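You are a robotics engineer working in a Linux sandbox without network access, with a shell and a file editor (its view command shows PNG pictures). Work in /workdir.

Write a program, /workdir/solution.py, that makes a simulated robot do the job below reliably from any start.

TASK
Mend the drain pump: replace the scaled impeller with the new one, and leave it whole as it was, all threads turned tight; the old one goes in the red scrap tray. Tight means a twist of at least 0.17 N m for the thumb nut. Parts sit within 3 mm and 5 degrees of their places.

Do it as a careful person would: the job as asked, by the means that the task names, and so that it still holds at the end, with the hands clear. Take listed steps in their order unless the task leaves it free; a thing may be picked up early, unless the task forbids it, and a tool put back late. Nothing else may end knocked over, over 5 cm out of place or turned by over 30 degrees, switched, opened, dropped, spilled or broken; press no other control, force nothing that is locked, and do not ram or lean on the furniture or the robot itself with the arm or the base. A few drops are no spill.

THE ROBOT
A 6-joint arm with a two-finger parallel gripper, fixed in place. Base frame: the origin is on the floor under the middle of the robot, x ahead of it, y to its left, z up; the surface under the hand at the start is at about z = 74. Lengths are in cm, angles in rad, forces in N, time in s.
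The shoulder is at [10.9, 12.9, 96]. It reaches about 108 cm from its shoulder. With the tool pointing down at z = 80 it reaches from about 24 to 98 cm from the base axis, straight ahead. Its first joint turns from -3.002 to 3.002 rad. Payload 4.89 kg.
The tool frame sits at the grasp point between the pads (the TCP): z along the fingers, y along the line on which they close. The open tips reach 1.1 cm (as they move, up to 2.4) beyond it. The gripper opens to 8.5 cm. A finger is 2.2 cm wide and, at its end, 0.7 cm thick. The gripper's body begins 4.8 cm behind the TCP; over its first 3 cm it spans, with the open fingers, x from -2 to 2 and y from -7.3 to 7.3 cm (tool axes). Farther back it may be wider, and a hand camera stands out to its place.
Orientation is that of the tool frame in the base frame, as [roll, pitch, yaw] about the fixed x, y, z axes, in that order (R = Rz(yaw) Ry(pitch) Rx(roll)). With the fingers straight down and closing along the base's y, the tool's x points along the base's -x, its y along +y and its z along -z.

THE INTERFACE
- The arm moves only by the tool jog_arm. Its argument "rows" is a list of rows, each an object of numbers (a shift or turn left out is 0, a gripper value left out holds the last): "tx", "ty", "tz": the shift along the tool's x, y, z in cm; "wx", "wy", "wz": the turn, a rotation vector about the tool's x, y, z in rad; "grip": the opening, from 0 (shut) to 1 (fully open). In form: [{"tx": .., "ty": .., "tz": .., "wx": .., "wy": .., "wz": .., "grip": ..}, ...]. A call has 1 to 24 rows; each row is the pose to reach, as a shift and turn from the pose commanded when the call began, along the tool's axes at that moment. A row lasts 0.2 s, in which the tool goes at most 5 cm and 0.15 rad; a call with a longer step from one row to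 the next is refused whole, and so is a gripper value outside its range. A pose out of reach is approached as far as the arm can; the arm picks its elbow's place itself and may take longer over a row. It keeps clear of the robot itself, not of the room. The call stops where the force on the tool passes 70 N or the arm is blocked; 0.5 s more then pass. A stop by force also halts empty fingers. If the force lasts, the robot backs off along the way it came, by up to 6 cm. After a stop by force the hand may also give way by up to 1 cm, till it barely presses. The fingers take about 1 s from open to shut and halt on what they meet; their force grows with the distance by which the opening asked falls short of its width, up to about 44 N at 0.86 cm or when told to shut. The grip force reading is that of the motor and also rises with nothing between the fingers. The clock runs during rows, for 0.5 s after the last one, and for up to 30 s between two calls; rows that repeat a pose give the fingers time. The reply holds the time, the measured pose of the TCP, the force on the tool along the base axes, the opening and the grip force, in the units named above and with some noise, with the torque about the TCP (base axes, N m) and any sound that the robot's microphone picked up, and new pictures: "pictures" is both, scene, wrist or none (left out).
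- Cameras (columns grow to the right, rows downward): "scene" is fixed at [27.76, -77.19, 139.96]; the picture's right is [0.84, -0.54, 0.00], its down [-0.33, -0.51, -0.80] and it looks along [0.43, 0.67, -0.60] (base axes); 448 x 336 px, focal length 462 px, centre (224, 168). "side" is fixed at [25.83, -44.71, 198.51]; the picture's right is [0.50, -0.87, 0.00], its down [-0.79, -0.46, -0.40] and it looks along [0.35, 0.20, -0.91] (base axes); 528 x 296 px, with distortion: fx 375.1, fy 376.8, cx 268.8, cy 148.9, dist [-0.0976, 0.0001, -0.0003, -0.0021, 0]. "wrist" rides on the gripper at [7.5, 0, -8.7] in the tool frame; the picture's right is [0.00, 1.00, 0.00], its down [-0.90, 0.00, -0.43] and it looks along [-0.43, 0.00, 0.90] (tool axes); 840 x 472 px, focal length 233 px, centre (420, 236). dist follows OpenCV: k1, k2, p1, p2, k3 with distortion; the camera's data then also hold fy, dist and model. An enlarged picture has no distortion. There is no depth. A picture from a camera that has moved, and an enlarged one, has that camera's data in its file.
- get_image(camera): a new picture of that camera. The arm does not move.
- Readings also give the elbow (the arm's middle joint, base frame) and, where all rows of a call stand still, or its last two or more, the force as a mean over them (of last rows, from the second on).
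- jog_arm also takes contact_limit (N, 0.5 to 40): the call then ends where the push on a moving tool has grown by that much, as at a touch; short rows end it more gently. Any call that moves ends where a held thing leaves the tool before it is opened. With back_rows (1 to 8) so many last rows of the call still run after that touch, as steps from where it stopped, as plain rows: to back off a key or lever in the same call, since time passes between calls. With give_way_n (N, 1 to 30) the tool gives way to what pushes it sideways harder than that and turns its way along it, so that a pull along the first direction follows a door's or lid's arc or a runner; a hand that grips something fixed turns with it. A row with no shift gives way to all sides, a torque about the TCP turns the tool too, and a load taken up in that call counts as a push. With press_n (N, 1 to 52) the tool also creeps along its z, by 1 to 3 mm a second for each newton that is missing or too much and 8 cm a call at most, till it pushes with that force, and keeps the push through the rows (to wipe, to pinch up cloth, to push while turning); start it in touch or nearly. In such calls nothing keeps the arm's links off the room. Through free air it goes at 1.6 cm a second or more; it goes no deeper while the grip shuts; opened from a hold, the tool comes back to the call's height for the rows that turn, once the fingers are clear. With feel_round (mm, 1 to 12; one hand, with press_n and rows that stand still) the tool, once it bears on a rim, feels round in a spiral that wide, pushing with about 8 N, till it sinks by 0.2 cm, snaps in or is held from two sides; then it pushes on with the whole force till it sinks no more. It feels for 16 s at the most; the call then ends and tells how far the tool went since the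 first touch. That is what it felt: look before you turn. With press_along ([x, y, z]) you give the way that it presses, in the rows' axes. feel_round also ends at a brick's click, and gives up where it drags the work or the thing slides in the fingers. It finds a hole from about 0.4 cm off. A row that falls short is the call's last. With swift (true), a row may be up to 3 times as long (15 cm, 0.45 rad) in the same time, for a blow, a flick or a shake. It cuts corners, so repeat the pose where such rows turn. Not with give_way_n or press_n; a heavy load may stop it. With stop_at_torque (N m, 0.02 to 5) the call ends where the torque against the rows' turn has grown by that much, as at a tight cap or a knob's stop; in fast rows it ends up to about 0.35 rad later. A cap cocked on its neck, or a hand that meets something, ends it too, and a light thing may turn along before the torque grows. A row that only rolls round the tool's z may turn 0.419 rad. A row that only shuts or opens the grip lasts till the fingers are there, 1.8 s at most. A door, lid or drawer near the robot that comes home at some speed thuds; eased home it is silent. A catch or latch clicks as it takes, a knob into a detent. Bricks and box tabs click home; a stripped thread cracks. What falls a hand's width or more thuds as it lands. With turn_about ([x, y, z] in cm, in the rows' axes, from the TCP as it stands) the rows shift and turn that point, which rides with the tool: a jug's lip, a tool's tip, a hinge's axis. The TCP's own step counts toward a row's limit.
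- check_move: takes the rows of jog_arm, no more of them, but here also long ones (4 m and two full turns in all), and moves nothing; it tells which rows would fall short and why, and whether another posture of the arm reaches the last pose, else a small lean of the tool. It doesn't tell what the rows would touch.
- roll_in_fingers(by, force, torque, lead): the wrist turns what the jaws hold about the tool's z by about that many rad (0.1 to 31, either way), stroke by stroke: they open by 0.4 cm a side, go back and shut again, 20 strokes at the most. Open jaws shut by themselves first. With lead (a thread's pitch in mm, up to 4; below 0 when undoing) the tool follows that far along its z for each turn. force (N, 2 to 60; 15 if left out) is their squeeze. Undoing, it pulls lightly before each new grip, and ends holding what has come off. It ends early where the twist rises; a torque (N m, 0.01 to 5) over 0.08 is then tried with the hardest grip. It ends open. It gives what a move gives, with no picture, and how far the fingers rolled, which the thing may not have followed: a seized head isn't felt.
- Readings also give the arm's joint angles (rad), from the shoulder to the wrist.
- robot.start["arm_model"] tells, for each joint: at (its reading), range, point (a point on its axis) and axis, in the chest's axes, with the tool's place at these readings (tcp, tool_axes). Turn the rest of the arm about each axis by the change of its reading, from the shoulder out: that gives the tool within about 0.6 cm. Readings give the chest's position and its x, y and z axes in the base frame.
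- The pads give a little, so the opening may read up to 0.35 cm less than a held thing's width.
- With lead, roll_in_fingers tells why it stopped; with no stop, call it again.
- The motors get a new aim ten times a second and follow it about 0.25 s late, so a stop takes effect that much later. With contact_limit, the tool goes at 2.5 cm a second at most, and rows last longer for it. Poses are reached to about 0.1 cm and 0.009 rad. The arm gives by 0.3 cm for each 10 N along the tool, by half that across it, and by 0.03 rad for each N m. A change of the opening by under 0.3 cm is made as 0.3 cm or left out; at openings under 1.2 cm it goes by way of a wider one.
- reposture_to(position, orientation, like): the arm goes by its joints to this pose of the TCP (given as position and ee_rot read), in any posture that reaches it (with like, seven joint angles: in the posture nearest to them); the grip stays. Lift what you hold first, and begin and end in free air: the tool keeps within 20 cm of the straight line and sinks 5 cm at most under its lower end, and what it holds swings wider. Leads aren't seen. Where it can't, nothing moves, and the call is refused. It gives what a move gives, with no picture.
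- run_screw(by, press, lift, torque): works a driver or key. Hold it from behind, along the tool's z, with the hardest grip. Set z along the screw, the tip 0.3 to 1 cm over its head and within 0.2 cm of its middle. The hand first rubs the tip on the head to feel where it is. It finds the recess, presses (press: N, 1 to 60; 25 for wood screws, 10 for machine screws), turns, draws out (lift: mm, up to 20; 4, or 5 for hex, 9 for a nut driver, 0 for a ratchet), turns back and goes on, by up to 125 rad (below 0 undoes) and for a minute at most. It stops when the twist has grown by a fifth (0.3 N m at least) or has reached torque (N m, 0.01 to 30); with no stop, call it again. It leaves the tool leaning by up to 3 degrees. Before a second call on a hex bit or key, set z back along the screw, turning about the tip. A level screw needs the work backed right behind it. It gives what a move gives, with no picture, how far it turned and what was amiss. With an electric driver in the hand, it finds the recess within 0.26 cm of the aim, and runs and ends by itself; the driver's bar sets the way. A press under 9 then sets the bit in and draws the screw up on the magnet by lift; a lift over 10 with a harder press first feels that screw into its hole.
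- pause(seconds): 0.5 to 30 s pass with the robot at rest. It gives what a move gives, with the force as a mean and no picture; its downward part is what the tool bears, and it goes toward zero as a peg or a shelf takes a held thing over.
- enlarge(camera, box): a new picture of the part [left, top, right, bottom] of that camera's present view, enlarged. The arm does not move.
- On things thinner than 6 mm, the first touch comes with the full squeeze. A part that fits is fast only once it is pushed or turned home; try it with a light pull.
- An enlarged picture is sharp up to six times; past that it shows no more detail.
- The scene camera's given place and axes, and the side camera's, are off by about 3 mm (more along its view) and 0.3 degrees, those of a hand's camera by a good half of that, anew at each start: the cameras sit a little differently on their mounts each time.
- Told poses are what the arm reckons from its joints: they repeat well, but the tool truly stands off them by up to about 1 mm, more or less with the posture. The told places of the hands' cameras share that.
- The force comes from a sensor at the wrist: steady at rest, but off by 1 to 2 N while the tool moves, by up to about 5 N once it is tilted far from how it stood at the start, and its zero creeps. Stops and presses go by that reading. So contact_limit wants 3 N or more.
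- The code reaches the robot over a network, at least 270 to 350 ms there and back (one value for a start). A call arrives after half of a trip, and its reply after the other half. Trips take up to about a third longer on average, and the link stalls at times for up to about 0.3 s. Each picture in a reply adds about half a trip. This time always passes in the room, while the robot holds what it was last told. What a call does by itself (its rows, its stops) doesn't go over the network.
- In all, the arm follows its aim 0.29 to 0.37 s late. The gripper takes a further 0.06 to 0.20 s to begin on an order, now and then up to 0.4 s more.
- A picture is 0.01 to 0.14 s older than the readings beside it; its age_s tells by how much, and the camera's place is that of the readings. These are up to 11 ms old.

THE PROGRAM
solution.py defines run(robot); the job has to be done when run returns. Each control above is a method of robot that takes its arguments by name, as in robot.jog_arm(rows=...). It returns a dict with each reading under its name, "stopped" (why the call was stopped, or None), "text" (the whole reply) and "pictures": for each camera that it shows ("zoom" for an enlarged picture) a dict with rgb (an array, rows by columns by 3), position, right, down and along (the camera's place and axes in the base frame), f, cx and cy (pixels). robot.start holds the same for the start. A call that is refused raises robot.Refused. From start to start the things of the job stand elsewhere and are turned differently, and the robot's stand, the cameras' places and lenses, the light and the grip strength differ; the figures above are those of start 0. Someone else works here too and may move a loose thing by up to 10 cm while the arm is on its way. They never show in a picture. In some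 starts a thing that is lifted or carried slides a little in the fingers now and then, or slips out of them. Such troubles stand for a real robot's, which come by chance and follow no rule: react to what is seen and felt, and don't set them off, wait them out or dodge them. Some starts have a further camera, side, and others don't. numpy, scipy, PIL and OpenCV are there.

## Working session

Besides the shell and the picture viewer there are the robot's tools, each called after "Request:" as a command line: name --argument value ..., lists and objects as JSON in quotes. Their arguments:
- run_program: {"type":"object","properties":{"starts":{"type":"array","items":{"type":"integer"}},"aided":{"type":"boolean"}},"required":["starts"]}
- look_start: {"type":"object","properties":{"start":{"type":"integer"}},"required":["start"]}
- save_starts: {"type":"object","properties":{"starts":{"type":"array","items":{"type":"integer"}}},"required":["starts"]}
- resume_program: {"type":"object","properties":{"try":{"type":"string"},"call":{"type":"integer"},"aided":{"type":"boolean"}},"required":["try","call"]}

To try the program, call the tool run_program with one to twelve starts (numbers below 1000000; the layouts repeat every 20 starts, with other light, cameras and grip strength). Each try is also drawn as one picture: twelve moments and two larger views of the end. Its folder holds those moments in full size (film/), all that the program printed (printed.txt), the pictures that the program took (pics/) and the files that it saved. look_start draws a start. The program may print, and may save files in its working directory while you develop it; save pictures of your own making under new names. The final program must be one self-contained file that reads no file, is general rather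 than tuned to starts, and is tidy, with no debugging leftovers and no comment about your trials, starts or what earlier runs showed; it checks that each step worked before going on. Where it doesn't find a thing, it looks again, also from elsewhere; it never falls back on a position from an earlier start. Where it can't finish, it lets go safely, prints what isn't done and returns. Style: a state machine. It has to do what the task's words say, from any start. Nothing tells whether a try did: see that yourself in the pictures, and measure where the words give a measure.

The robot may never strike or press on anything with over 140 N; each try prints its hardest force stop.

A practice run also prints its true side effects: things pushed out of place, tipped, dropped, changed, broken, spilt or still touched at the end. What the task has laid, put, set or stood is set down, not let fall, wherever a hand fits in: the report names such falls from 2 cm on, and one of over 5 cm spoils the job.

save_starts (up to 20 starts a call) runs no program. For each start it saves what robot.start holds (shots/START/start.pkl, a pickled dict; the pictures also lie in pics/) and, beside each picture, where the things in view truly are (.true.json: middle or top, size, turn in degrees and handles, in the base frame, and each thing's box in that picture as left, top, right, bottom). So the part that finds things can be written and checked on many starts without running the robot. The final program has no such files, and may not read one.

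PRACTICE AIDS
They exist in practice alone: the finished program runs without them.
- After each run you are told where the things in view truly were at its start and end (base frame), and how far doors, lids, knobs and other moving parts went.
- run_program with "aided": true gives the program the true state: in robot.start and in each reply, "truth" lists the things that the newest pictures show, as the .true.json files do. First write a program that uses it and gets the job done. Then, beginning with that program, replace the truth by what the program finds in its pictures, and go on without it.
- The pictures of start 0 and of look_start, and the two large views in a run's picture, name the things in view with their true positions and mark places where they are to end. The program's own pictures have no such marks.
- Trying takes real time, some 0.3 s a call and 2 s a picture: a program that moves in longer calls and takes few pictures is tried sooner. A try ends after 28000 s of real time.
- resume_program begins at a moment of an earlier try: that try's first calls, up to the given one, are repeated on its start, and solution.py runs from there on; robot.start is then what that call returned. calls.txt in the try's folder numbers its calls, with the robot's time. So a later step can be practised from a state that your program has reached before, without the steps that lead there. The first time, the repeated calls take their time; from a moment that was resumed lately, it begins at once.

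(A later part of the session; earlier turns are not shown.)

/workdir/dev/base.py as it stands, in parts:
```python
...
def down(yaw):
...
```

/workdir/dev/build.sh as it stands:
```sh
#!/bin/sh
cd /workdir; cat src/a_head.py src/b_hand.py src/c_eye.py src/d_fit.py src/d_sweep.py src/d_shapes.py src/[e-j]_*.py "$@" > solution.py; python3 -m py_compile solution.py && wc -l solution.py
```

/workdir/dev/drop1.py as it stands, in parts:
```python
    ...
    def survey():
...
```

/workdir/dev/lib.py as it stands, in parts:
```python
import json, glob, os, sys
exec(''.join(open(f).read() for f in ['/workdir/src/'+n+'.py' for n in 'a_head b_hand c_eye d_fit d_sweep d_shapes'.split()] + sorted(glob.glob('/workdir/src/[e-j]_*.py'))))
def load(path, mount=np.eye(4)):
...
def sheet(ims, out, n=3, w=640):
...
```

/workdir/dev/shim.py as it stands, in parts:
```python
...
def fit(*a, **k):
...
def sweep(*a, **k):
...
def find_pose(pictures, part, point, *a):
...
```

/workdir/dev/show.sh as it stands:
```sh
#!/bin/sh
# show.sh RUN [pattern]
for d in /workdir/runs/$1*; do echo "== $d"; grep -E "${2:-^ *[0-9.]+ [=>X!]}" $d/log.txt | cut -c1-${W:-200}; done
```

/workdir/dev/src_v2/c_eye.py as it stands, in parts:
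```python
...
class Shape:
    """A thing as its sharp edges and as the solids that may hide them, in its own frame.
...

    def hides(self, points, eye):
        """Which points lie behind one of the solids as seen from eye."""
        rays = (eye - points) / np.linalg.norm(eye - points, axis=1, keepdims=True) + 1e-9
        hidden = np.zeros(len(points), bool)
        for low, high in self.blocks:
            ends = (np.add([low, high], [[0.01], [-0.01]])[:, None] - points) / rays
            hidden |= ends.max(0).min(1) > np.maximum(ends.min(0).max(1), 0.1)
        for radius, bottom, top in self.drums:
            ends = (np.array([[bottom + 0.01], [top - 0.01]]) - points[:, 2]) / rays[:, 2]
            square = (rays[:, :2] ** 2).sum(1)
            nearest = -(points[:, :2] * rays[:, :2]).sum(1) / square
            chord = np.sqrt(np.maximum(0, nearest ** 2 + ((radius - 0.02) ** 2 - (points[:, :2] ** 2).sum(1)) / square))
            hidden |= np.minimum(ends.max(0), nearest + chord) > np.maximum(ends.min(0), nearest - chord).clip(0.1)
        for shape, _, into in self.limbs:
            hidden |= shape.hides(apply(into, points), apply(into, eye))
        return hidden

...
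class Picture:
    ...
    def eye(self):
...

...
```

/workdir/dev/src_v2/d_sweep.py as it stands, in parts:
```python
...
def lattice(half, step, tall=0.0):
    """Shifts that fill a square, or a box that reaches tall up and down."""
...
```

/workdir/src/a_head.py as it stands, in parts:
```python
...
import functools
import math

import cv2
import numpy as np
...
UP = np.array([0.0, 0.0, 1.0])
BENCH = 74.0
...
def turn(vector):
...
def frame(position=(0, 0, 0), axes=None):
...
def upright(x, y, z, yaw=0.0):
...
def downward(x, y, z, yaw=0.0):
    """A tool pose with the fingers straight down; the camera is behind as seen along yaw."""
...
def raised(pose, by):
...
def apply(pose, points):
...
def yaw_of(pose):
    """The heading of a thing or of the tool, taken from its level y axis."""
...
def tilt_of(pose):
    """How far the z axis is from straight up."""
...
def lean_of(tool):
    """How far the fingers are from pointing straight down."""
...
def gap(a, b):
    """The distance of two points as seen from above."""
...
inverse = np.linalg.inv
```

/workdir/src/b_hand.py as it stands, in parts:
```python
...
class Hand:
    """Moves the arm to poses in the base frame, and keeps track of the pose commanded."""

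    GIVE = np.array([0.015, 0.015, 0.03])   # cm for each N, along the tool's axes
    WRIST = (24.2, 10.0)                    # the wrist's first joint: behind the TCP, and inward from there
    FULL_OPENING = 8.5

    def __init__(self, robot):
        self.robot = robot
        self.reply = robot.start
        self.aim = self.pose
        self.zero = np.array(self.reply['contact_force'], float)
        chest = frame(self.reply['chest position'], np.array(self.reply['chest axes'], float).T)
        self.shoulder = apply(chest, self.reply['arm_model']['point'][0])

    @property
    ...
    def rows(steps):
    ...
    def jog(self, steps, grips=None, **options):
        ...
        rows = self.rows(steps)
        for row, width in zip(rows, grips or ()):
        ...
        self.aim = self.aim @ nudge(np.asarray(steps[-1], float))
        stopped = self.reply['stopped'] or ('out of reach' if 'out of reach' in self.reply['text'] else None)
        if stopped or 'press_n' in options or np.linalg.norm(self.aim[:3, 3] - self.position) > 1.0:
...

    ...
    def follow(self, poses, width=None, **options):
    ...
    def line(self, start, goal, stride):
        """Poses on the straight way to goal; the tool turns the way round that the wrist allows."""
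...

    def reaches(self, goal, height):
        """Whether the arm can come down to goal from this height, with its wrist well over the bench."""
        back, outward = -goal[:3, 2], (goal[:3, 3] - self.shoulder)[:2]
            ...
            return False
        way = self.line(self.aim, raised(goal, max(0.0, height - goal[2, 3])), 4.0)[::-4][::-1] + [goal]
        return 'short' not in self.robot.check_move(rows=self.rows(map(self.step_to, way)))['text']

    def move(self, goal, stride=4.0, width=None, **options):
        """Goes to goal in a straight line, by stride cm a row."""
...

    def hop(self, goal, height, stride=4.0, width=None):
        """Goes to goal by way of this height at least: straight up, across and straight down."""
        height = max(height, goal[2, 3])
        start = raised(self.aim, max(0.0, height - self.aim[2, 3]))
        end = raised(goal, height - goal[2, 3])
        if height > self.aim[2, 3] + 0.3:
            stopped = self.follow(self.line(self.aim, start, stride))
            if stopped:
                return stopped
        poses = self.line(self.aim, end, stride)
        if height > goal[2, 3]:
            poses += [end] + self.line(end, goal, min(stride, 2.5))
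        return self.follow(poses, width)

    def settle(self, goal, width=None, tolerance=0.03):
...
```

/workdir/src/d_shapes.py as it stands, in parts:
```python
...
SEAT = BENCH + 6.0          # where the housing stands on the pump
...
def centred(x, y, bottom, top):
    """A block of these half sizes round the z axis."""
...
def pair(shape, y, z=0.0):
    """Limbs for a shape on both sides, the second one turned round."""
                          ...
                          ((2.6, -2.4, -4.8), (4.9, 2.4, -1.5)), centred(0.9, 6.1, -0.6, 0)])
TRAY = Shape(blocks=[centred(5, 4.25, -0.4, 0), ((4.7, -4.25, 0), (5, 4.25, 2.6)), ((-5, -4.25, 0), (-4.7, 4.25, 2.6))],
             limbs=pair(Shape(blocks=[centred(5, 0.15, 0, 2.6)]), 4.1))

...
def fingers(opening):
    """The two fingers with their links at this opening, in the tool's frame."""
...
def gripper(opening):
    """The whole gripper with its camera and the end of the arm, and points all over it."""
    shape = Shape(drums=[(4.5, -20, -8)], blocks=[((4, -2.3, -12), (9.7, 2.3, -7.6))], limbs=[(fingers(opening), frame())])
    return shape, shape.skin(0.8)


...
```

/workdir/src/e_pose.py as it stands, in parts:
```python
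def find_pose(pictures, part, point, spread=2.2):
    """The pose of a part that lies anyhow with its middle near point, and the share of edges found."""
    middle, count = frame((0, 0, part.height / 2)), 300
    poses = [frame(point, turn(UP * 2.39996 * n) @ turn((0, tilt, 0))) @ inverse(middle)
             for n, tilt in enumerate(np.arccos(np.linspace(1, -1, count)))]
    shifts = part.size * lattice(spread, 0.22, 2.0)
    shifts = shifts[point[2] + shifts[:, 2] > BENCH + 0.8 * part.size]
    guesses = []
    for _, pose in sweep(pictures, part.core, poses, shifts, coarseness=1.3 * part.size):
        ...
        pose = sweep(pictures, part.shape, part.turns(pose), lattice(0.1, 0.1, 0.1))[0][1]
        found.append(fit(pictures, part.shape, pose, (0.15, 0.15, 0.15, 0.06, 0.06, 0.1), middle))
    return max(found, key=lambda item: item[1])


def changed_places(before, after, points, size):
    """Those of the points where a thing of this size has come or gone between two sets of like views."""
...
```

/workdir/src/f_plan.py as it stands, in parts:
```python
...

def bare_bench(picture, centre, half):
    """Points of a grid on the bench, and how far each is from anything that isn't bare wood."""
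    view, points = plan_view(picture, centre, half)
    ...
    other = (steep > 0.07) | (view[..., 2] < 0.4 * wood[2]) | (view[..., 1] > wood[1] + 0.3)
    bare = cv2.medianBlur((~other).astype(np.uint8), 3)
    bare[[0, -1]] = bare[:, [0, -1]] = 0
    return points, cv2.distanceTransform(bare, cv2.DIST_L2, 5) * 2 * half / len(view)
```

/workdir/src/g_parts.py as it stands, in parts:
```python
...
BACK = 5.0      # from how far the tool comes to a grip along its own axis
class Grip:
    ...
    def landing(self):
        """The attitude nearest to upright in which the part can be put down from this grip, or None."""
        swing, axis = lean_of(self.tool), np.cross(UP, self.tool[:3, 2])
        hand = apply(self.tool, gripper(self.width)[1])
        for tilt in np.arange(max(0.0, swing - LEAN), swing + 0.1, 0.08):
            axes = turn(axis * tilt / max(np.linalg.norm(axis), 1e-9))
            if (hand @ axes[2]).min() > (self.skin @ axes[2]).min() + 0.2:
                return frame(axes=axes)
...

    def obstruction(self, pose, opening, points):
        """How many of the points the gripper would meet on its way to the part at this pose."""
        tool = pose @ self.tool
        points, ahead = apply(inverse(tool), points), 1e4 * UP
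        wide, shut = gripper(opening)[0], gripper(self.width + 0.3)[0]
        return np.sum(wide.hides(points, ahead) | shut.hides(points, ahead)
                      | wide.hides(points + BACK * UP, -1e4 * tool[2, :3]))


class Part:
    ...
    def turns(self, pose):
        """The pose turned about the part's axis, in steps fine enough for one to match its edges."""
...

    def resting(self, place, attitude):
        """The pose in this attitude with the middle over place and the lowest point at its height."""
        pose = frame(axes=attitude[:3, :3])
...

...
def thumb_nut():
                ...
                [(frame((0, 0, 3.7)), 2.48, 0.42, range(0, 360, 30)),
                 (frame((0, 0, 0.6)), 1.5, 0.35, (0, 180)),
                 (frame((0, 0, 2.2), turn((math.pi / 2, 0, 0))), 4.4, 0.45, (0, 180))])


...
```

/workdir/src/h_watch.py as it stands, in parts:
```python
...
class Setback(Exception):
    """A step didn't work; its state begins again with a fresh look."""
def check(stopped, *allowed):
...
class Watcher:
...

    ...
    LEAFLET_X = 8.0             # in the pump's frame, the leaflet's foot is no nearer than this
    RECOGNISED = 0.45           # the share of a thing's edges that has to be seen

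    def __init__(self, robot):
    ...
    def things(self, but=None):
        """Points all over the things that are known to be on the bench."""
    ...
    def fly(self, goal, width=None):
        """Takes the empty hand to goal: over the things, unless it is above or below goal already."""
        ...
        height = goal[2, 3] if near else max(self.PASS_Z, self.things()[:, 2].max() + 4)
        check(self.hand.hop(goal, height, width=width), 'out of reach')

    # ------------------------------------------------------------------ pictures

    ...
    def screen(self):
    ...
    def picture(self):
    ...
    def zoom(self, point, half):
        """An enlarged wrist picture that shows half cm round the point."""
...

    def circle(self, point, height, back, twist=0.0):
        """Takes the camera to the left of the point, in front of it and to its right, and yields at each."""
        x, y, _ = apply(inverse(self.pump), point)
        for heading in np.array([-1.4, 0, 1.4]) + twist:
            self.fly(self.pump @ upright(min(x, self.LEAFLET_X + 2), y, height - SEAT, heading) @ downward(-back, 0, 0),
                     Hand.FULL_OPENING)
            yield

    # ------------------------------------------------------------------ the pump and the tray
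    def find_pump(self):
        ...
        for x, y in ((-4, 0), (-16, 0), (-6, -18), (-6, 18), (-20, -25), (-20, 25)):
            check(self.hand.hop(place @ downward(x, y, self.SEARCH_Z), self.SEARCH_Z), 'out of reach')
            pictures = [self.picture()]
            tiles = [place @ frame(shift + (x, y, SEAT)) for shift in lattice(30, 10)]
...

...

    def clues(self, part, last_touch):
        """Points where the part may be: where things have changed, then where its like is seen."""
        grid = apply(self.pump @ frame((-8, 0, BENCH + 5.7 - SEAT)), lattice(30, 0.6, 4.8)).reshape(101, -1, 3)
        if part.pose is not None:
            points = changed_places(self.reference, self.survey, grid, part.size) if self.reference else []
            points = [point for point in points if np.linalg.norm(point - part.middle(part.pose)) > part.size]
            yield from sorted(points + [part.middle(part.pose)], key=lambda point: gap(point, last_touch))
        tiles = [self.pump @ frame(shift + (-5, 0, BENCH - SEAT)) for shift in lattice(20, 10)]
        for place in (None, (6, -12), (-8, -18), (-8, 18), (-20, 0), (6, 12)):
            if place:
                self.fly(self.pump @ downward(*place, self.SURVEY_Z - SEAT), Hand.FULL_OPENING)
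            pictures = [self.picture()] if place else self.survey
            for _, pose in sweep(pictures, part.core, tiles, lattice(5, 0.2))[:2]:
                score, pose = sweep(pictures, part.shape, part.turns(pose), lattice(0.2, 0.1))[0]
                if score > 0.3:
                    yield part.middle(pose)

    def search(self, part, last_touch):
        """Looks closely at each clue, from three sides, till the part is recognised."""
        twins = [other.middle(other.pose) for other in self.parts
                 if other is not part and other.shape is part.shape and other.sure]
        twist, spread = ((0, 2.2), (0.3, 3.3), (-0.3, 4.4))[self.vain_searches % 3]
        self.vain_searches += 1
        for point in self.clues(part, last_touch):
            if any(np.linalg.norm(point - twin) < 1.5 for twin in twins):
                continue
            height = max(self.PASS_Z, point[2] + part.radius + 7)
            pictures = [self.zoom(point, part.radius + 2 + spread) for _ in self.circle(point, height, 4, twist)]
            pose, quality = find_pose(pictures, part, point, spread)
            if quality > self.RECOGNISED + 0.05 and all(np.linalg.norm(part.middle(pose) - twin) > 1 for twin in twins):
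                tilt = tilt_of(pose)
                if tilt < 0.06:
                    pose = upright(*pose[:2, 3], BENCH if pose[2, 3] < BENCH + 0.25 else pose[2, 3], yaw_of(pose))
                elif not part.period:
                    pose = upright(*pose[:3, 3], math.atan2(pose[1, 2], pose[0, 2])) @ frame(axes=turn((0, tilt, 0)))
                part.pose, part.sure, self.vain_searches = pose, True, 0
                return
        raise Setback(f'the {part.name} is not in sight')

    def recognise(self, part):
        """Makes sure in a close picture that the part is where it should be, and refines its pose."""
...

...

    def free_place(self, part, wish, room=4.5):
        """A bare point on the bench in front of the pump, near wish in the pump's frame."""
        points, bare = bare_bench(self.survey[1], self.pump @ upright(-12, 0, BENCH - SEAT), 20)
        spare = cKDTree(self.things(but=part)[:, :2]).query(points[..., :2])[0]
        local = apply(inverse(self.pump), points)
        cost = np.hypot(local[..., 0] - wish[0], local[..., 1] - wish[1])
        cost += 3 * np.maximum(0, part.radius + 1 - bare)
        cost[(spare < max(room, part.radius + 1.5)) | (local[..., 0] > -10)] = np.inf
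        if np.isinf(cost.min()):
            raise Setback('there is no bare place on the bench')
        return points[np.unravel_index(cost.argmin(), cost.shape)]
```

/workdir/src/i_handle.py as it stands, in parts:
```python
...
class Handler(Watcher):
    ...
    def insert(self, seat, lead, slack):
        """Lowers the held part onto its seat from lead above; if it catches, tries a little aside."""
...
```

View /tmp/a.png

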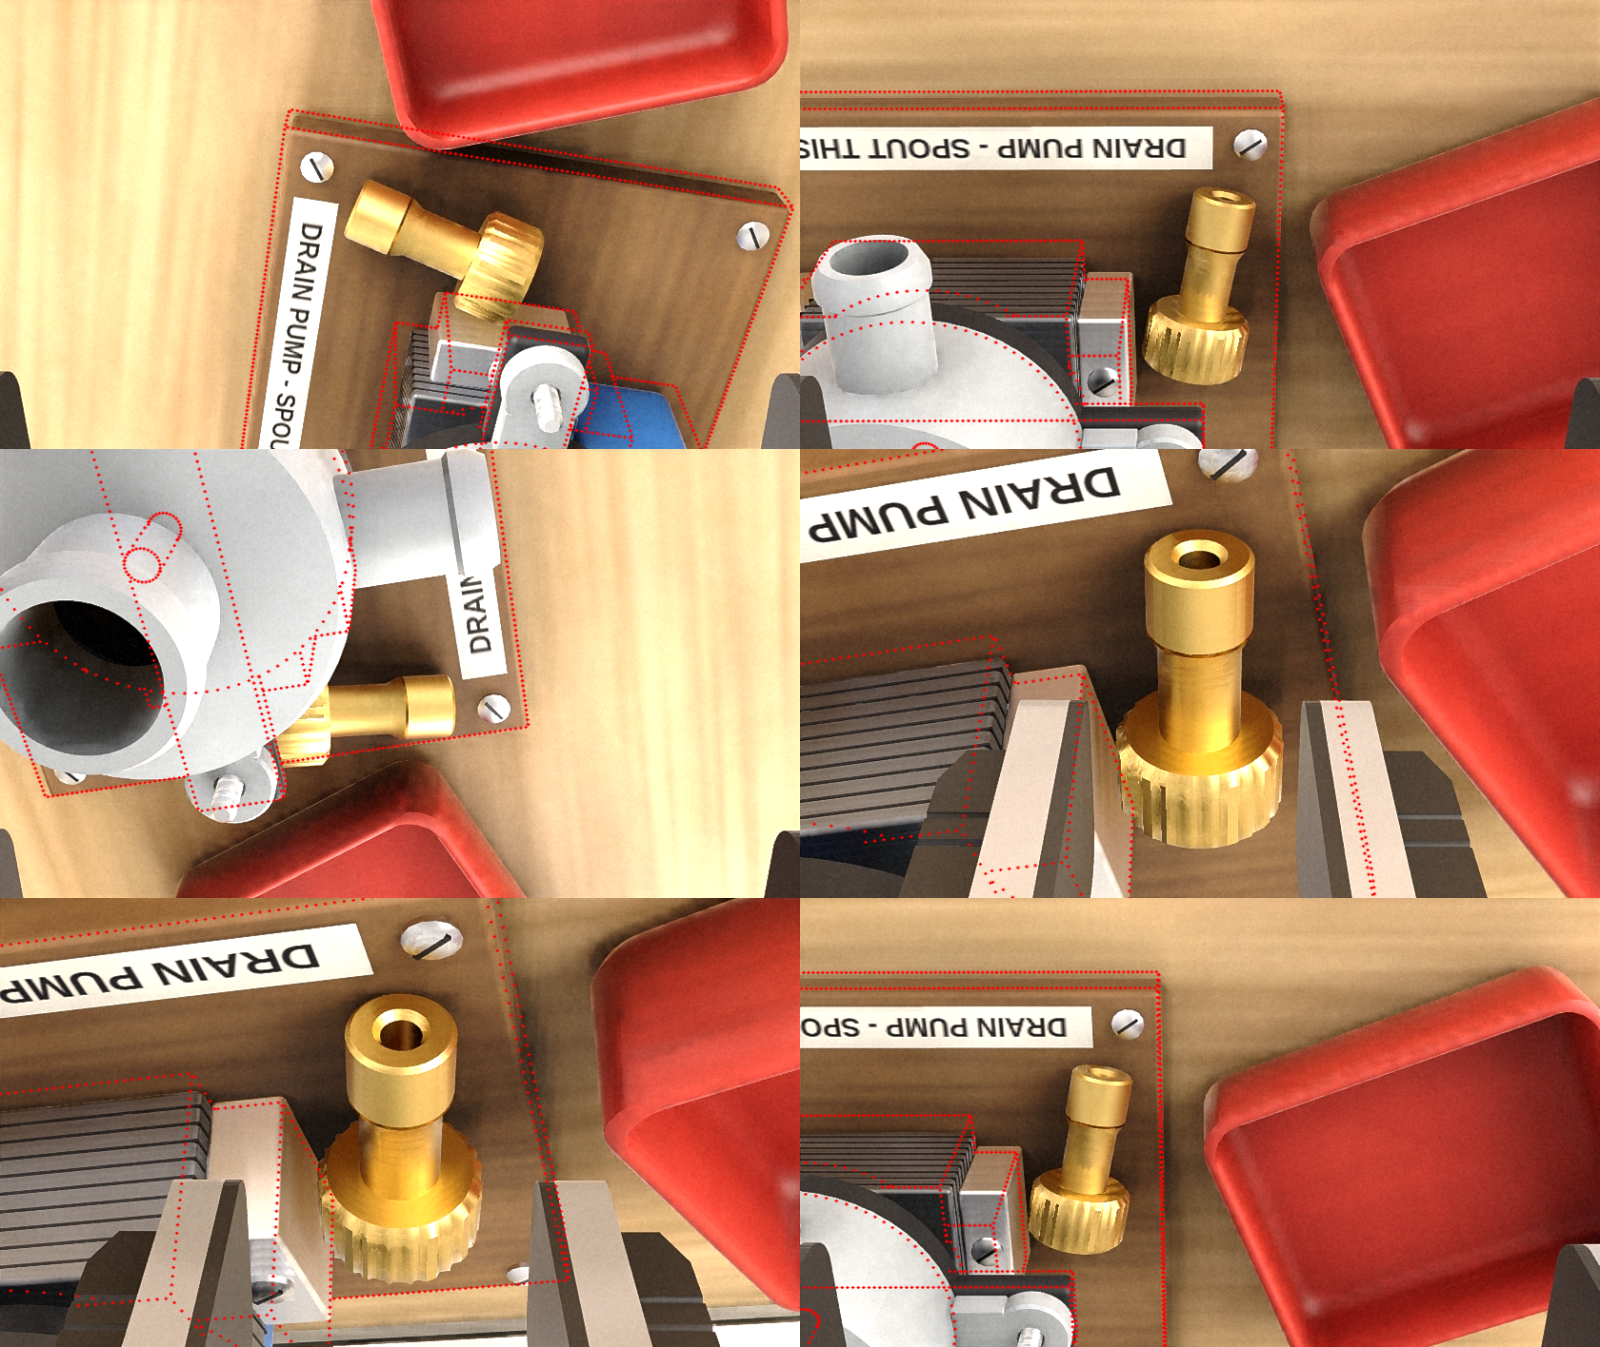

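```bash
cd /workdir && W=200 dev/show.sh 022_start8 | grep -v -E "take_stock|let_go|> " | sed -n '10,50p'; grep -n "leaflet" runs/022_start8/printed.txt | head; cat > /tmp/v3.py <<'E'
import sys; sys.path.insert(0,'/workdir/dev')
from lib import *
r='/workdir/runs/022_start8/film/'
ims=[cv2.cvtColor(cv2.imread(r+n),cv2.COLOR_BGR2RGB) for n in sorted(os.listdir(r))[5:]]
sheet(ims,'/tmp/a.png',4,420)
E
python3 /tmp/v3.py; ls runs/022_start8/film
```

```text
 300.8 = lower #128 [-12.1   9.   -0. ] 0.04
 304.5 = recognise #131 thumb nut q=0.89 at=[-12.2   9.    2.2] err=[-0.15 -0.01  0.  ] dyaw=0.0 tilt=0.0/0
 317.3 = best_grip #139 housing rank=0.0 w=3.0 open=4.4 clear=True lean=0 slope=0.00 land=0
 322.2 = recognise #141 housing q=0.73 at=[-0. -0.  9.] err=[-0.11 -0.01  0.03] dyaw=-0.1 tilt=0.0/0
 345.2 ! TEST DROP housing at [-9.7 -2.2 11.4]
 345.2 X remove_housing: the move was stopped: test drop q=0.73 s=[0.59, 0.56, 0.49]
 376.1 = find_pose #170 housing clue=[-0.2 -0.6  6.3] q=0.60 at=[-0. -0.  3.] err=[22.38  0.2  -0.03] dyaw=13.2 tilt=179.0/180 44s
 376.1 = best_grip #185 housing rank=1.3 w=1.96 open=2.7 clear=False lean=41 slope=-0.49 land=76
 439.8 X recognise: the housing is not where it was q=0.37 s=[0.59, 0.59, 0.49]
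 472.1 = find_pose #202 housing clue=[-0. -0.  3.] q=0.39 at=[1.1 0.5 2.4] err=[21.23  0.82 -0.99] dyaw=-166.7 tilt=154.0/180 37s
 506.1 = find_pose #211 housing clue=[0.5 1.3 3. ] q=0.42 at=[ 1.3 -0.2  2.7] err=[21.51 -0.06 -0.87] dyaw=-165.5 tilt=148.2/180 33s
 543.3 = find_pose #222 housing clue=[ 13.4 -10.    3. ] q=0.34 at=[12.3 -6.8  5.6] err=[33.54 -5.87  1.6 ] dyaw=-179.2 tilt=93.8/180 24s
 577.9 = find_pose #231 housing clue=[ 10.1 -12.1   3. ] q=0.30 at=[11.  -8.6  6.3] err=[32.58 -7.41  2.77] dyaw=-166.5 tilt=81.7/180 28s
 612.5 = find_pose #240 housing clue=[-0.6 -1.3  3. ] q=0.58 at=[-0. -0.  3.] err=[22.39  0.19  0.  ] dyaw=12.8 tilt=179.9/180 32s
 612.5 = best_grip #251 housing rank=1.3 w=1.96 open=2.7 clear=False lean=0 slope=0.00 land=False
 667.9 = recognise #253 housing q=0.61 at=[0. 0. 3.] err=[22.44  0.21  0.  ] dyaw=12.8 tilt=179.9/180
 673.5 ! #256 jog_ 7 {'contact_limit': 8} p=[62.12, -28.93, 81.11] q6=-0.688 F=[0.2, 0.6, 1.2] Tz=0.03 o=2.63 stopped in row 7: the force on the tool changed by as much as was asked; the commanded pos
 673.5 X remove_housing: the move was stopped: stopped in row 7: the force on the tool changed by as much as was asked; the commanded pose now lies on the row's line, as far along as the tool got q=0.
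 703.7 = find_pose #271 housing clue=[0. 0. 3.] q=0.46 at=[-0.   0.3  2.8] err=[22.38  0.5  -0.22] dyaw=13.1 tilt=173.0/180 25s
 736.4 = find_pose #280 housing clue=[-0.   1.8  3. ] q=0.58 at=[ 0. -0.  3.] err=[22.42  0.19 -0.  ] dyaw=12.9 tilt=179.9/180 28s
 736.4 = best_grip #296 housing rank=1.3 w=1.96 open=2.7 clear=False lean=41 slope=-0.50 land=76
 793.2 X recognise: the housing is not where it was q=0.37 s=[0.59, 0.59, 0.51]
 825.4 = find_pose #313 housing clue=[ 0. -0.  3.] q=0.44 at=[1.3 0.4 2.5] err=[21.42  0.67 -1.03] dyaw=-167.4 tilt=152.2/180 14s
 858.5 = find_pose #322 housing clue=[0.2 1.5 3. ] q=0.40 at=[1.4 0.6 2.4] err=[21.62  1.01 -1.2 ] dyaw=-170.2 tilt=143.3/180 15s
 893.9 = find_pose #333 housing clue=[13.6 -9.9  3. ] q=0.32 at=[11.  -9.7  2. ] err=[32.49 -8.9  -1.93] dyaw=-173.8 tilt=81.9/180 19s
 926.8 = find_pose #342 housing clue=[ 10.  -12.1   3. ] q=0.34 at=[11.2 -8.6  6.2] err=[32.67 -7.65  2.29] dyaw=-169.9 tilt=79.7/180 17s
 959.5 = find_pose #351 housing clue=[-0.6 -1.3  3. ] q=0.58 at=[-0. -0.  3.] err=[22.39  0.17  0.  ] dyaw=12.9 tilt=179.9/180 17s
 959.5 = best_grip #370 housing rank=1.3 w=1.96 open=2.7 clear=False lean=41 slope=-0.50 land=76
1019.4 X recognise: the housing is not where it was q=0.39 s=[0.59, 0.57, 0.5]
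1051.6 = find_pose #387 housing clue=[-0. -0.  3.] q=0.58 at=[0. 0. 3.] err=[22.41  0.2  -0.  ] dyaw=12.8 tilt=179.9/180 17s
1051.6 = best_grip #405 housing rank=1.3 w=1.96 open=2.7 clear=False lean=41 slope=-0.50 land=76
1110.1 X recognise: the housing is not where it was q=0.38 s=[0.57, 0.56, 0.47]
1142.6 = find_pose #422 housing clue=[0. 0. 3.] q=0.42 at=[ 1.5 -0.3  2.5] err=[21.65 -0.26 -1.07] dyaw=-166.4 tilt=148.5/180 15s
1175.6 = find_pose #431 housing clue=[-0.3  1.3  3. ] q=0.59 at=[-0. -0.  3.] err=[ 2.239e+01  1.800e-01 -1.000e-02] dyaw=12.7 tilt=179.9/180 15s
1175.6 = best_grip #451 housing rank=1.3 w=1.96 open=2.7 clear=False lean=41 slope=0.50 land=76
1233.9 X recognise: the housing is not where it was q=0.39 s=[0.59, 0.57, 0.48]
1240.3 ! #456 jog_ 4  p=[67.78, -34.03, 96.71] q6=-0.836 F=[-2.7, 1.4, -0.5] Tz=-0.06 o=3.85 out of reach, approached as far as the arm can: row 4 (row 4: joint 3 at its end (1 is at the shoulder); sh
1242.1 ! #458 jog_ 1  p=[67.57, -33.91, 97.67] q6=-0.838 F=[-3.3, 1.5, -1.0] Tz=-0.09 o=3.85 out of reach, approached as far as the arm can: row 1 (row 1: joint 3 at its end (1 is at the shoulder); sh
1243.8 ! #460 jog_ 1  p=[67.48, -33.8, 98.21] q6=-0.838 F=[-3.1, 1.3, -1.3] Tz=-0.1 o=3.85 out of reach, approached as far as the arm can: row 1 (row 1: joint 3 at its end (1 is at the shoulder); shor
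1257.2 = find_pose #467 housing clue=[-0. -0.  3.] q=0.57 at=[-0. -0.  3.] err=[22.38  0.17 -0.  ] dyaw=12.7 tilt=179.6/180 13s
1257.2 = best_grip #482 housing rank=1.3 w=1.96 open=2.7 clear=False lean=42 slope=-0.50 land=76
00_0s.png
01_34s.png
02_74s.png
03_146s.png
04_203s.png
05_282s.png
06_399s.png
07_598s.png
08_794s.png
09_995s.png
10_1169s.png
11_1317s.png
```

View /tmp/a.png

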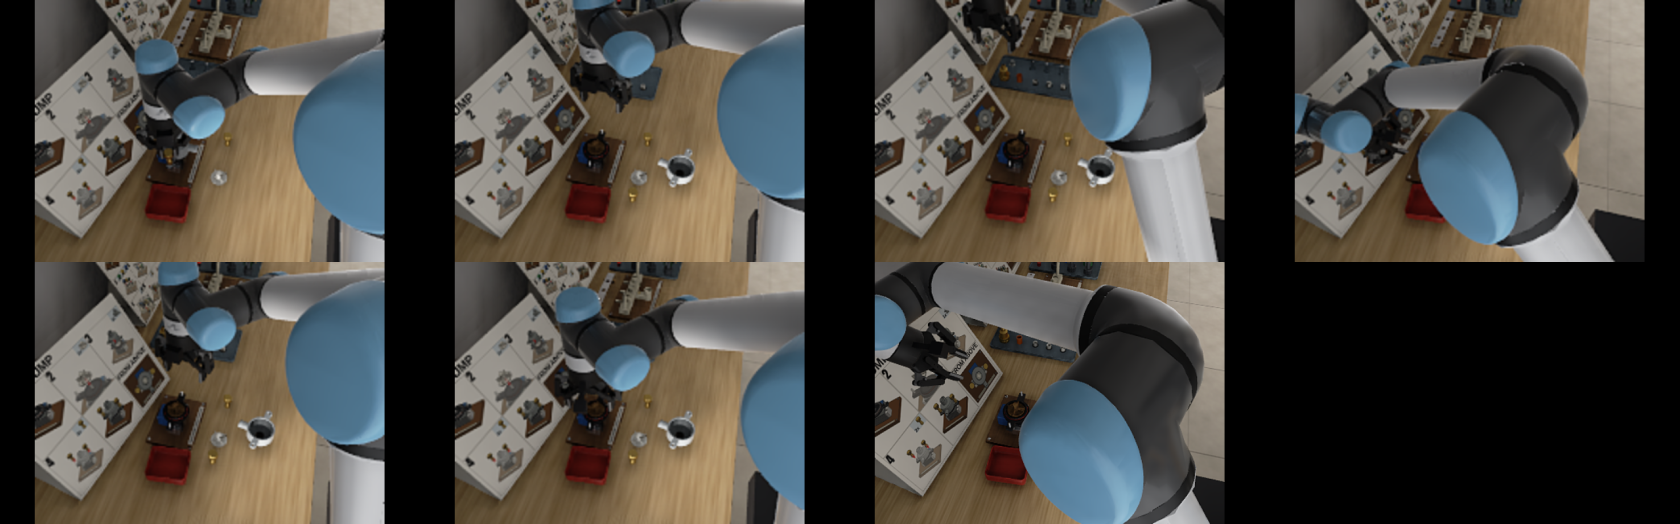

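```bash
cd /workdir && rm -rf dev/src_v3 && cp -r src dev/src_v3 && cat > /tmp/ed.py <<'E'
import sys
def sub(f, a, b):
    p='/workdir/src/'+f+'.py'; s=open(p).read()
    assert s.count(a)==1, (f, s.count(a), a)
    open(p,'w').write(s.replace(a,b))
E
cat > /tmp/e1.py <<'E'
import sys; sys.path.insert(0,'/tmp')
from ed import sub
# ---- hand
sub('a_head', "import math\n", "import math\nimport re\n")
sub('b_hand', """    FULL_OPENING = 8.5

""", """    MID_RANGE = 58.0                        # from the shoulder, where the arm is freest
    FULL_OPENING = 8.5
    SHORT = 'out of reach'

""")
sub('b_hand', """('out of reach' if 'out of reach' in self.reply['text'] else None)""", """(self.SHORT if self.SHORT in self.reply['text'] else None)""")
sub('b_hand', '''    def reaches(self, goal, height):
''', '''    def eased(self, pose):
        """The pose, shifted a little toward the middle of the arm's range."""
        distance = gap(pose[:3, 3], self.shoulder)
        outward = (pose[:3, 3] - self.shoulder) * (1, 1, 0) / distance
        return frame(outward * math.copysign(4.0, self.MID_RANGE - distance)) @ pose

    def reaches(self, goal, height=BENCH):
''')
sub('b_hand', '''        way = self.line(self.aim, raised(goal, max(0.0, height - goal[2, 3])), 4.0)[::-4][::-1] + [goal]
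        return 'short' not in self.robot.check_move(rows=self.rows(map(self.step_to, way)))['text']
''', '''        start = self.eased(self.aim)
        way = [start] + self.line(start, raised(goal, max(0.0, height - goal[2, 3])), 4.0)[::-4][::-1] + [goal]
        verdict = self.robot.check_move(rows=self.rows(map(self.step_to, way)))['text']
        return all(int(row) < len(way) - 1 for row in re.findall(r'\\d+', ''.join(re.findall(r'short: [^(]*', verdict))))

    def within_reach(self, goal):
        """The goal, eased as far as it takes for the arm to get there."""
        for _ in range(6):
            if self.reaches(goal):
                break
            goal = self.eased(goal)
        return goal
''')
sub('b_hand', '''    def hop(self, goal, height, stride=4.0, width=None):
        """Goes to goal by way of this height at least: straight up, across and straight down."""
        height = max(height, goal[2, 3])
        start = raised(self.aim, max(0.0, height - self.aim[2, 3]))
        end = raised(goal, height - goal[2, 3])
        if height > self.aim[2, 3] + 0.3:
            stopped = self.follow(self.line(self.aim, start, stride))
            if stopped:
                return stopped
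        poses = self.line(self.aim, end, stride)
        if height > goal[2, 3]:
            poses += [end] + self.line(end, goal, min(stride, 2.5))
        return self.follow(poses, width)
''', '''    def hop(self, goal, height, width=None):
        """Goes to goal by way of this height: up, across and down. Where the arm falls short, it gives way."""
        end = raised(goal, max(0.0, height - goal[2, 3]))
        descent = [end] + self.line(end, goal, 2.5) if height > goal[2, 3] else []
        for _ in range(5):
            climb = end[2, 3] - self.aim[2, 3]
            stopped = self.move(raised(self.aim, climb)) if climb > 0.3 else None
            stopped = stopped or self.follow(self.line(self.aim, end, 4.0) + descent, width)
            if stopped != self.SHORT:
                break
            self.move(raised(self.eased(self.aim), 1.0))
        return stopped
''')
# ---- shapes
sub('c_eye', '''    def hides(self, points, eye):
        """Which points lie behind one of the solids as seen from eye."""''', '''    def contains(self, points, margin):
        """Which points lie in one of the solids, widened by margin."""
        inside = np.zeros(len(points), bool)
        for low, high in self.blocks:
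            inside |= ((points + margin > low) & (points - margin < high)).all(1)
        for radius, bottom, top in self.drums:
            inside |= ((np.hypot(*points[:, :2].T) < radius + margin)
                       & (points[:, 2] + margin > bottom) & (points[:, 2] - margin < top))
        for shape, _, into in self.limbs:
            inside |= shape.contains(apply(into, points), margin)
        return inside

    def hides(self, points, eye):
        """Which points lie behind one of the solids as seen from eye."""''')
sub('d_shapes', '''TRAY = Shape(blocks=[centred(5, 4.25, -0.4, 0), ((4.7, -4.25, 0), (5, 4.25, 2.6)), ((-5, -4.25, 0), (-4.7, 4.25, 2.6))],
             limbs=pair(Shape(blocks=[centred(5, 0.15, 0, 2.6)]), 4.1))''', '''TRAY = Shape(blocks=[centred(5, 4.25, -0.4, 0), ((4.5, -4.25, 0), (5, 4.25, 2.6)), ((-5, -4.25, 0), (-4.5, 4.25, 2.6))],
             limbs=pair(Shape(blocks=[centred(5, 0.25, 0, 2.6)]), 4.0))''')
sub('d_shapes', '''    shape = Shape(drums=[(4.5, -20, -8)], blocks=[((4, -2.3, -12), (9.7, 2.3, -7.6))], limbs=[(fingers(opening), frame())])
''', '''    shape = Shape(drums=[(4.5, -20, -8), (6.5, -30, -20)], blocks=[((4, -2.3, -12), (9.7, 2.3, -7.6))],
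                  limbs=[(fingers(opening), frame())])
''')
# ---- poses
sub('e_pose', '''    middle, count = frame((0, 0, part.height / 2)), 300
''', '''    def sunk(points):
        return pictures[0].screen.contains(points, -0.4) | (points[:, 2] < BENCH - 0.4)

    middle, count = frame((0, 0, part.height / 2)), 300
    point = np.maximum(point, (-np.inf, -np.inf, BENCH + part.height / 2))
''')
sub('e_pose', '''    shifts = shifts[point[2] + shifts[:, 2] > BENCH + 0.8 * part.size]
''', '''    shifts = shifts[(point[2] + shifts[:, 2] > BENCH + 0.8 * part.size) & ~sunk(point + shifts)]
''')
sub('e_pose', '''        found.append(fit(pictures, part.shape, pose, (0.15, 0.15, 0.15, 0.06, 0.06, 0.1), middle))
''', '''        pose, quality = fit(pictures, part.shape, pose, (0.15, 0.15, 0.15, 0.06, 0.06, 0.1), middle)
        found.append((pose, quality * (sunk(apply(pose, part.skin)).mean() < 0.03)))
''')
sub('f_plan', '''def bare_bench(picture, centre, half):
    """Points of a grid on the bench, and how far each is from anything that isn't bare wood."""''', '''def find_clutter(picture, centre, half):
    """Points of a grid on the bench, and those among them that aren't bare wood."""''')
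sub('f_plan', '''    bare = cv2.medianBlur((~other).astype(np.uint8), 3)
    bare[[0, -1]] = bare[:, [0, -1]] = 0
    return points, cv2.distanceTransform(bare, cv2.DIST_L2, 5) * 2 * half / len(view)
''', '''    other = cv2.medianBlur(other.astype(np.uint8), 3)
    other[[0, -1]] = other[:, [0, -1]] = 1
    return points.reshape(-1, 3), points[other > 0]
''')
# ---- parts
sub('g_parts', '''        swing, axis = lean_of(self.tool), np.cross(UP, self.tool[:3, 2])
''', '''        swing, axis = lean_of(self.tool), np.cross(UP, self.tool[:3, 2] - 1e-3 * self.tool[:3, 0])
''')
sub('g_parts', '''            axes = turn(axis * tilt / max(np.linalg.norm(axis), 1e-9))
''', '''            axes = turn(axis * tilt / np.linalg.norm(axis))
''')
sub('g_parts', '''    def obstruction(self, pose, opening, points):
        """How many of the points the gripper would meet on its way to the part at this pose."""
        tool = pose @ self.tool
        points, ahead = apply(inverse(tool), points), 1e4 * UP
        wide, shut = gripper(opening)[0], gripper(self.width + 0.3)[0]
        return np.sum(wide.hides(points, ahead) | shut.hides(points, ahead)
                      | wide.hides(points + BACK * UP, -1e4 * tool[2, :3]))
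''', '''    def obstruction(self, pose, opening, others):
        """How much is in the gripper's way to the part at this pose: a count of points met, or else nearly met."""
        tool = pose @ self.tool
        others, ahead = apply(inverse(tool), others), 1e4 * UP
        points = np.vstack([others, apply(inverse(self.tool), self.skin)])
        wide, shut = gripper(opening)[0], gripper(self.width + 0.3)[0]
        met = np.sum(wide.hides(points, ahead) | shut.hides(points, ahead)
                     | wide.hides(points + BACK * UP, -1e4 * tool[2, :3]))
        return 1 + met / 40 if met else sum(wide.contains(others, margin).any() for margin in (0.15, 0.3, 0.5)) / 4
''')
sub('g_parts', '''                 (frame((0, 0, 0.6)), 1.5, 0.35, (0, 180)),
''', '''                 (frame((0, 0, 3.3)), 2.48, 0.42, (0, 180)),
                 (frame((0, 0, 0.6)), 1.5, 0.35, (0, 180)),
''')
# ---- watcher
sub('h_watch', '''        check(self.hand.hop(goal, height, width=width), 'out of reach')

''', '''        check(self.hand.hop(goal, height, width))

''')
sub('h_watch', '''            self.fly(self.pump @ upright(min(x, self.LEAFLET_X + 2), y, height - SEAT, heading) @ downward(-back, 0, 0),
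                     Hand.FULL_OPENING)
            yield
''', '''            self.look_from(upright(min(x, self.LEAFLET_X + 2), y, height - SEAT, heading) @ downward(-back, 0, 0))
            yield
''')
sub('h_watch', '''    def circle(self, point, height, back, twist=0.0):
''', '''    def look_from(self, pose):
        """Takes the open hand as near as it gets to this pose in the pump's frame."""
        self.fly(self.hand.within_reach(self.pump @ pose), Hand.FULL_OPENING)

    def circle(self, point, height, back, twist=0.0):
''')
sub('h_watch', '''            check(self.hand.hop(place @ downward(x, y, self.SEARCH_Z), self.SEARCH_Z), 'out of reach')
''', '''            check(self.hand.hop(self.hand.within_reach(place @ downward(x, y, self.SEARCH_Z)), self.SEARCH_Z), Hand.SHORT)
''')
sub('h_watch', '''self.SEARCH_Z), 'out of reach')
        pictures = [self.zoom(apply(pose, (0, 0, 3)), 8)]''', '''self.SEARCH_Z), Hand.SHORT)
        pictures = [self.zoom(apply(pose, (0, 0, 3)), 8)]''')
s=open('/workdir/src/h_watch.py').read()
a=s.index('    def clues(self'); b=s.index('    def recognise(self')
s=s[:a]+'''    def clues(self, part, last_touch):
        """Lists of points where the part may be: where things have changed, then where its like is seen."""
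        if part.pose is not None:
            grid = apply(self.pump @ frame((-8, 0, BENCH + 5.7 - SEAT)), lattice(30, 0.6, 4.8)).reshape(101, -1, 3)
            points = changed_places(self.reference, self.survey, grid, part.size) if self.reference else []
            points = [point for point in points if np.linalg.norm(point - part.middle(part.pose)) > part.size]
            yield sorted(points + [part.middle(part.pose)], key=lambda point: gap(point, last_touch))
        tiles = [self.pump @ frame(shift + (-5, 0, BENCH - SEAT)) for shift in lattice(20, 10)]
        for place in (None, (6, -12), (-8, -18), (-8, 18), (-20, 0), (6, 12)):
            if place:
                self.look_from(downward(*place, self.SURVEY_Z - SEAT))
            pictures = [self.picture()] if place else self.survey
            likes = [sweep(pictures, part.shape, part.turns(pose), lattice(0.2, 0.1))[0]
                     for _, pose in sweep(pictures, part.core, tiles, lattice(5, 0.2))[:2]]
            yield [part.middle(pose) for score, pose in likes if score > 0.3]

    def search(self, part, last_touch):
        """Looks closely at each clue, from three sides, till the part is recognised."""
        def taken(point):
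            return any(other is not part and other.shape is part.shape and other.sure
                       and np.linalg.norm(point - other.middle(other.pose)) < 1.2 for other in self.parts)

        twist, spread = ((0, 2.2), (0.3, 3.3), (-0.3, 4.4))[self.vain_searches % 3]
        self.vain_searches += 1
        for points in self.clues(part, last_touch):
            best, most = None, self.RECOGNISED + 0.05
            for point in points:
                if most < self.CERTAIN and not taken(point):
                    height = max(self.PASS_Z, point[2] + part.radius + 7)
                    pictures = [self.zoom(point, part.radius + 2 + spread) for _ in self.circle(point, height, 4, twist)]
                    pose, quality = find_pose(pictures, part, point, spread)
                    if quality > most and not taken(part.middle(pose)):
                        best, most = pose, quality
            if best is not None:
                part.pose, part.sure, self.vain_searches = part.tidied(best), True, 0
                return
        raise Setback(f'the {part.name} is not in sight')

'''+s[b:]
a=s.index('    def free_place(self')
s=s[:a]+'''    def free_place(self, part, wish, room=4.5):
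        """A bare point on the bench in front of the pump, near wish in the pump's frame and not too near the robot."""
        def distances(points, others):
            return cKDTree(others[:, :2]).query(points[:, :2])[0]

        points, clutter = find_clutter(self.survey[1], self.pump @ upright(-12, 0, BENCH - SEAT), 20)
        unknown = clutter[distances(clutter, self.things()) > 3]
        x, y, _ = apply(inverse(self.pump), points).T
        cost = np.hypot(x - wish[0], y - wish[1]) + 3 * np.maximum(0, part.radius + 1 - distances(points, unknown))
        cost += 3 * np.maximum(0, self.ELBOW_ROOM - distances(points, self.hand.shoulder[None]))
        cost[(distances(points, self.things(but=part)) < max(room, part.radius + 1.5)) | (x > -10)] = np.inf
        if np.isinf(cost.min()):
            raise Setback('there is no bare place on the bench')
        return points[cost.argmin()]
'''
open('/workdir/src/h_watch.py','w').write(s)
sub('h_watch', '''    RECOGNISED = 0.45           # the share of a thing's edges that has to be seen
''', '''    ELBOW_ROOM = 38.0           # from the shoulder; nearer than this the arm is cramped
    RECOGNISED = 0.45           # the share of a thing's edges that has to be seen,
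    CERTAIN = 0.6               # and the share that ends a search at once
''')
sub('g_parts', '''    def resting(self, place, attitude):
''', '''    def tidied(self, pose):
        """A measured pose, made upright if it nearly is; a round part that lies gets its y axis level."""
        tilt = tilt_of(pose)
        if tilt < 0.06:
            return upright(*pose[:2, 3], BENCH if pose[2, 3] < BENCH + 0.25 else pose[2, 3], yaw_of(pose))
        if self.period:
            return pose
        return upright(*pose[:3, 3], math.atan2(pose[1, 2], pose[0, 2])) @ frame(axes=turn((0, tilt, 0)))

    def resting(self, place, attitude):
''')
E
python3 /tmp/e1.py && dev/build.sh dev/shim.py; grep -n "out of reach" src/*
```

```text
1486 solution.py
src/b_hand.py:12:    SHORT = 'out of reach'
src/i_handle.py:57:            raise Setback(f'the {part.name} is out of reach')
src/i_handle.py:200:        check(self.hand.move(self.hand.aim @ frame(-BACK * UP), 1.0), 'out of reach')
```

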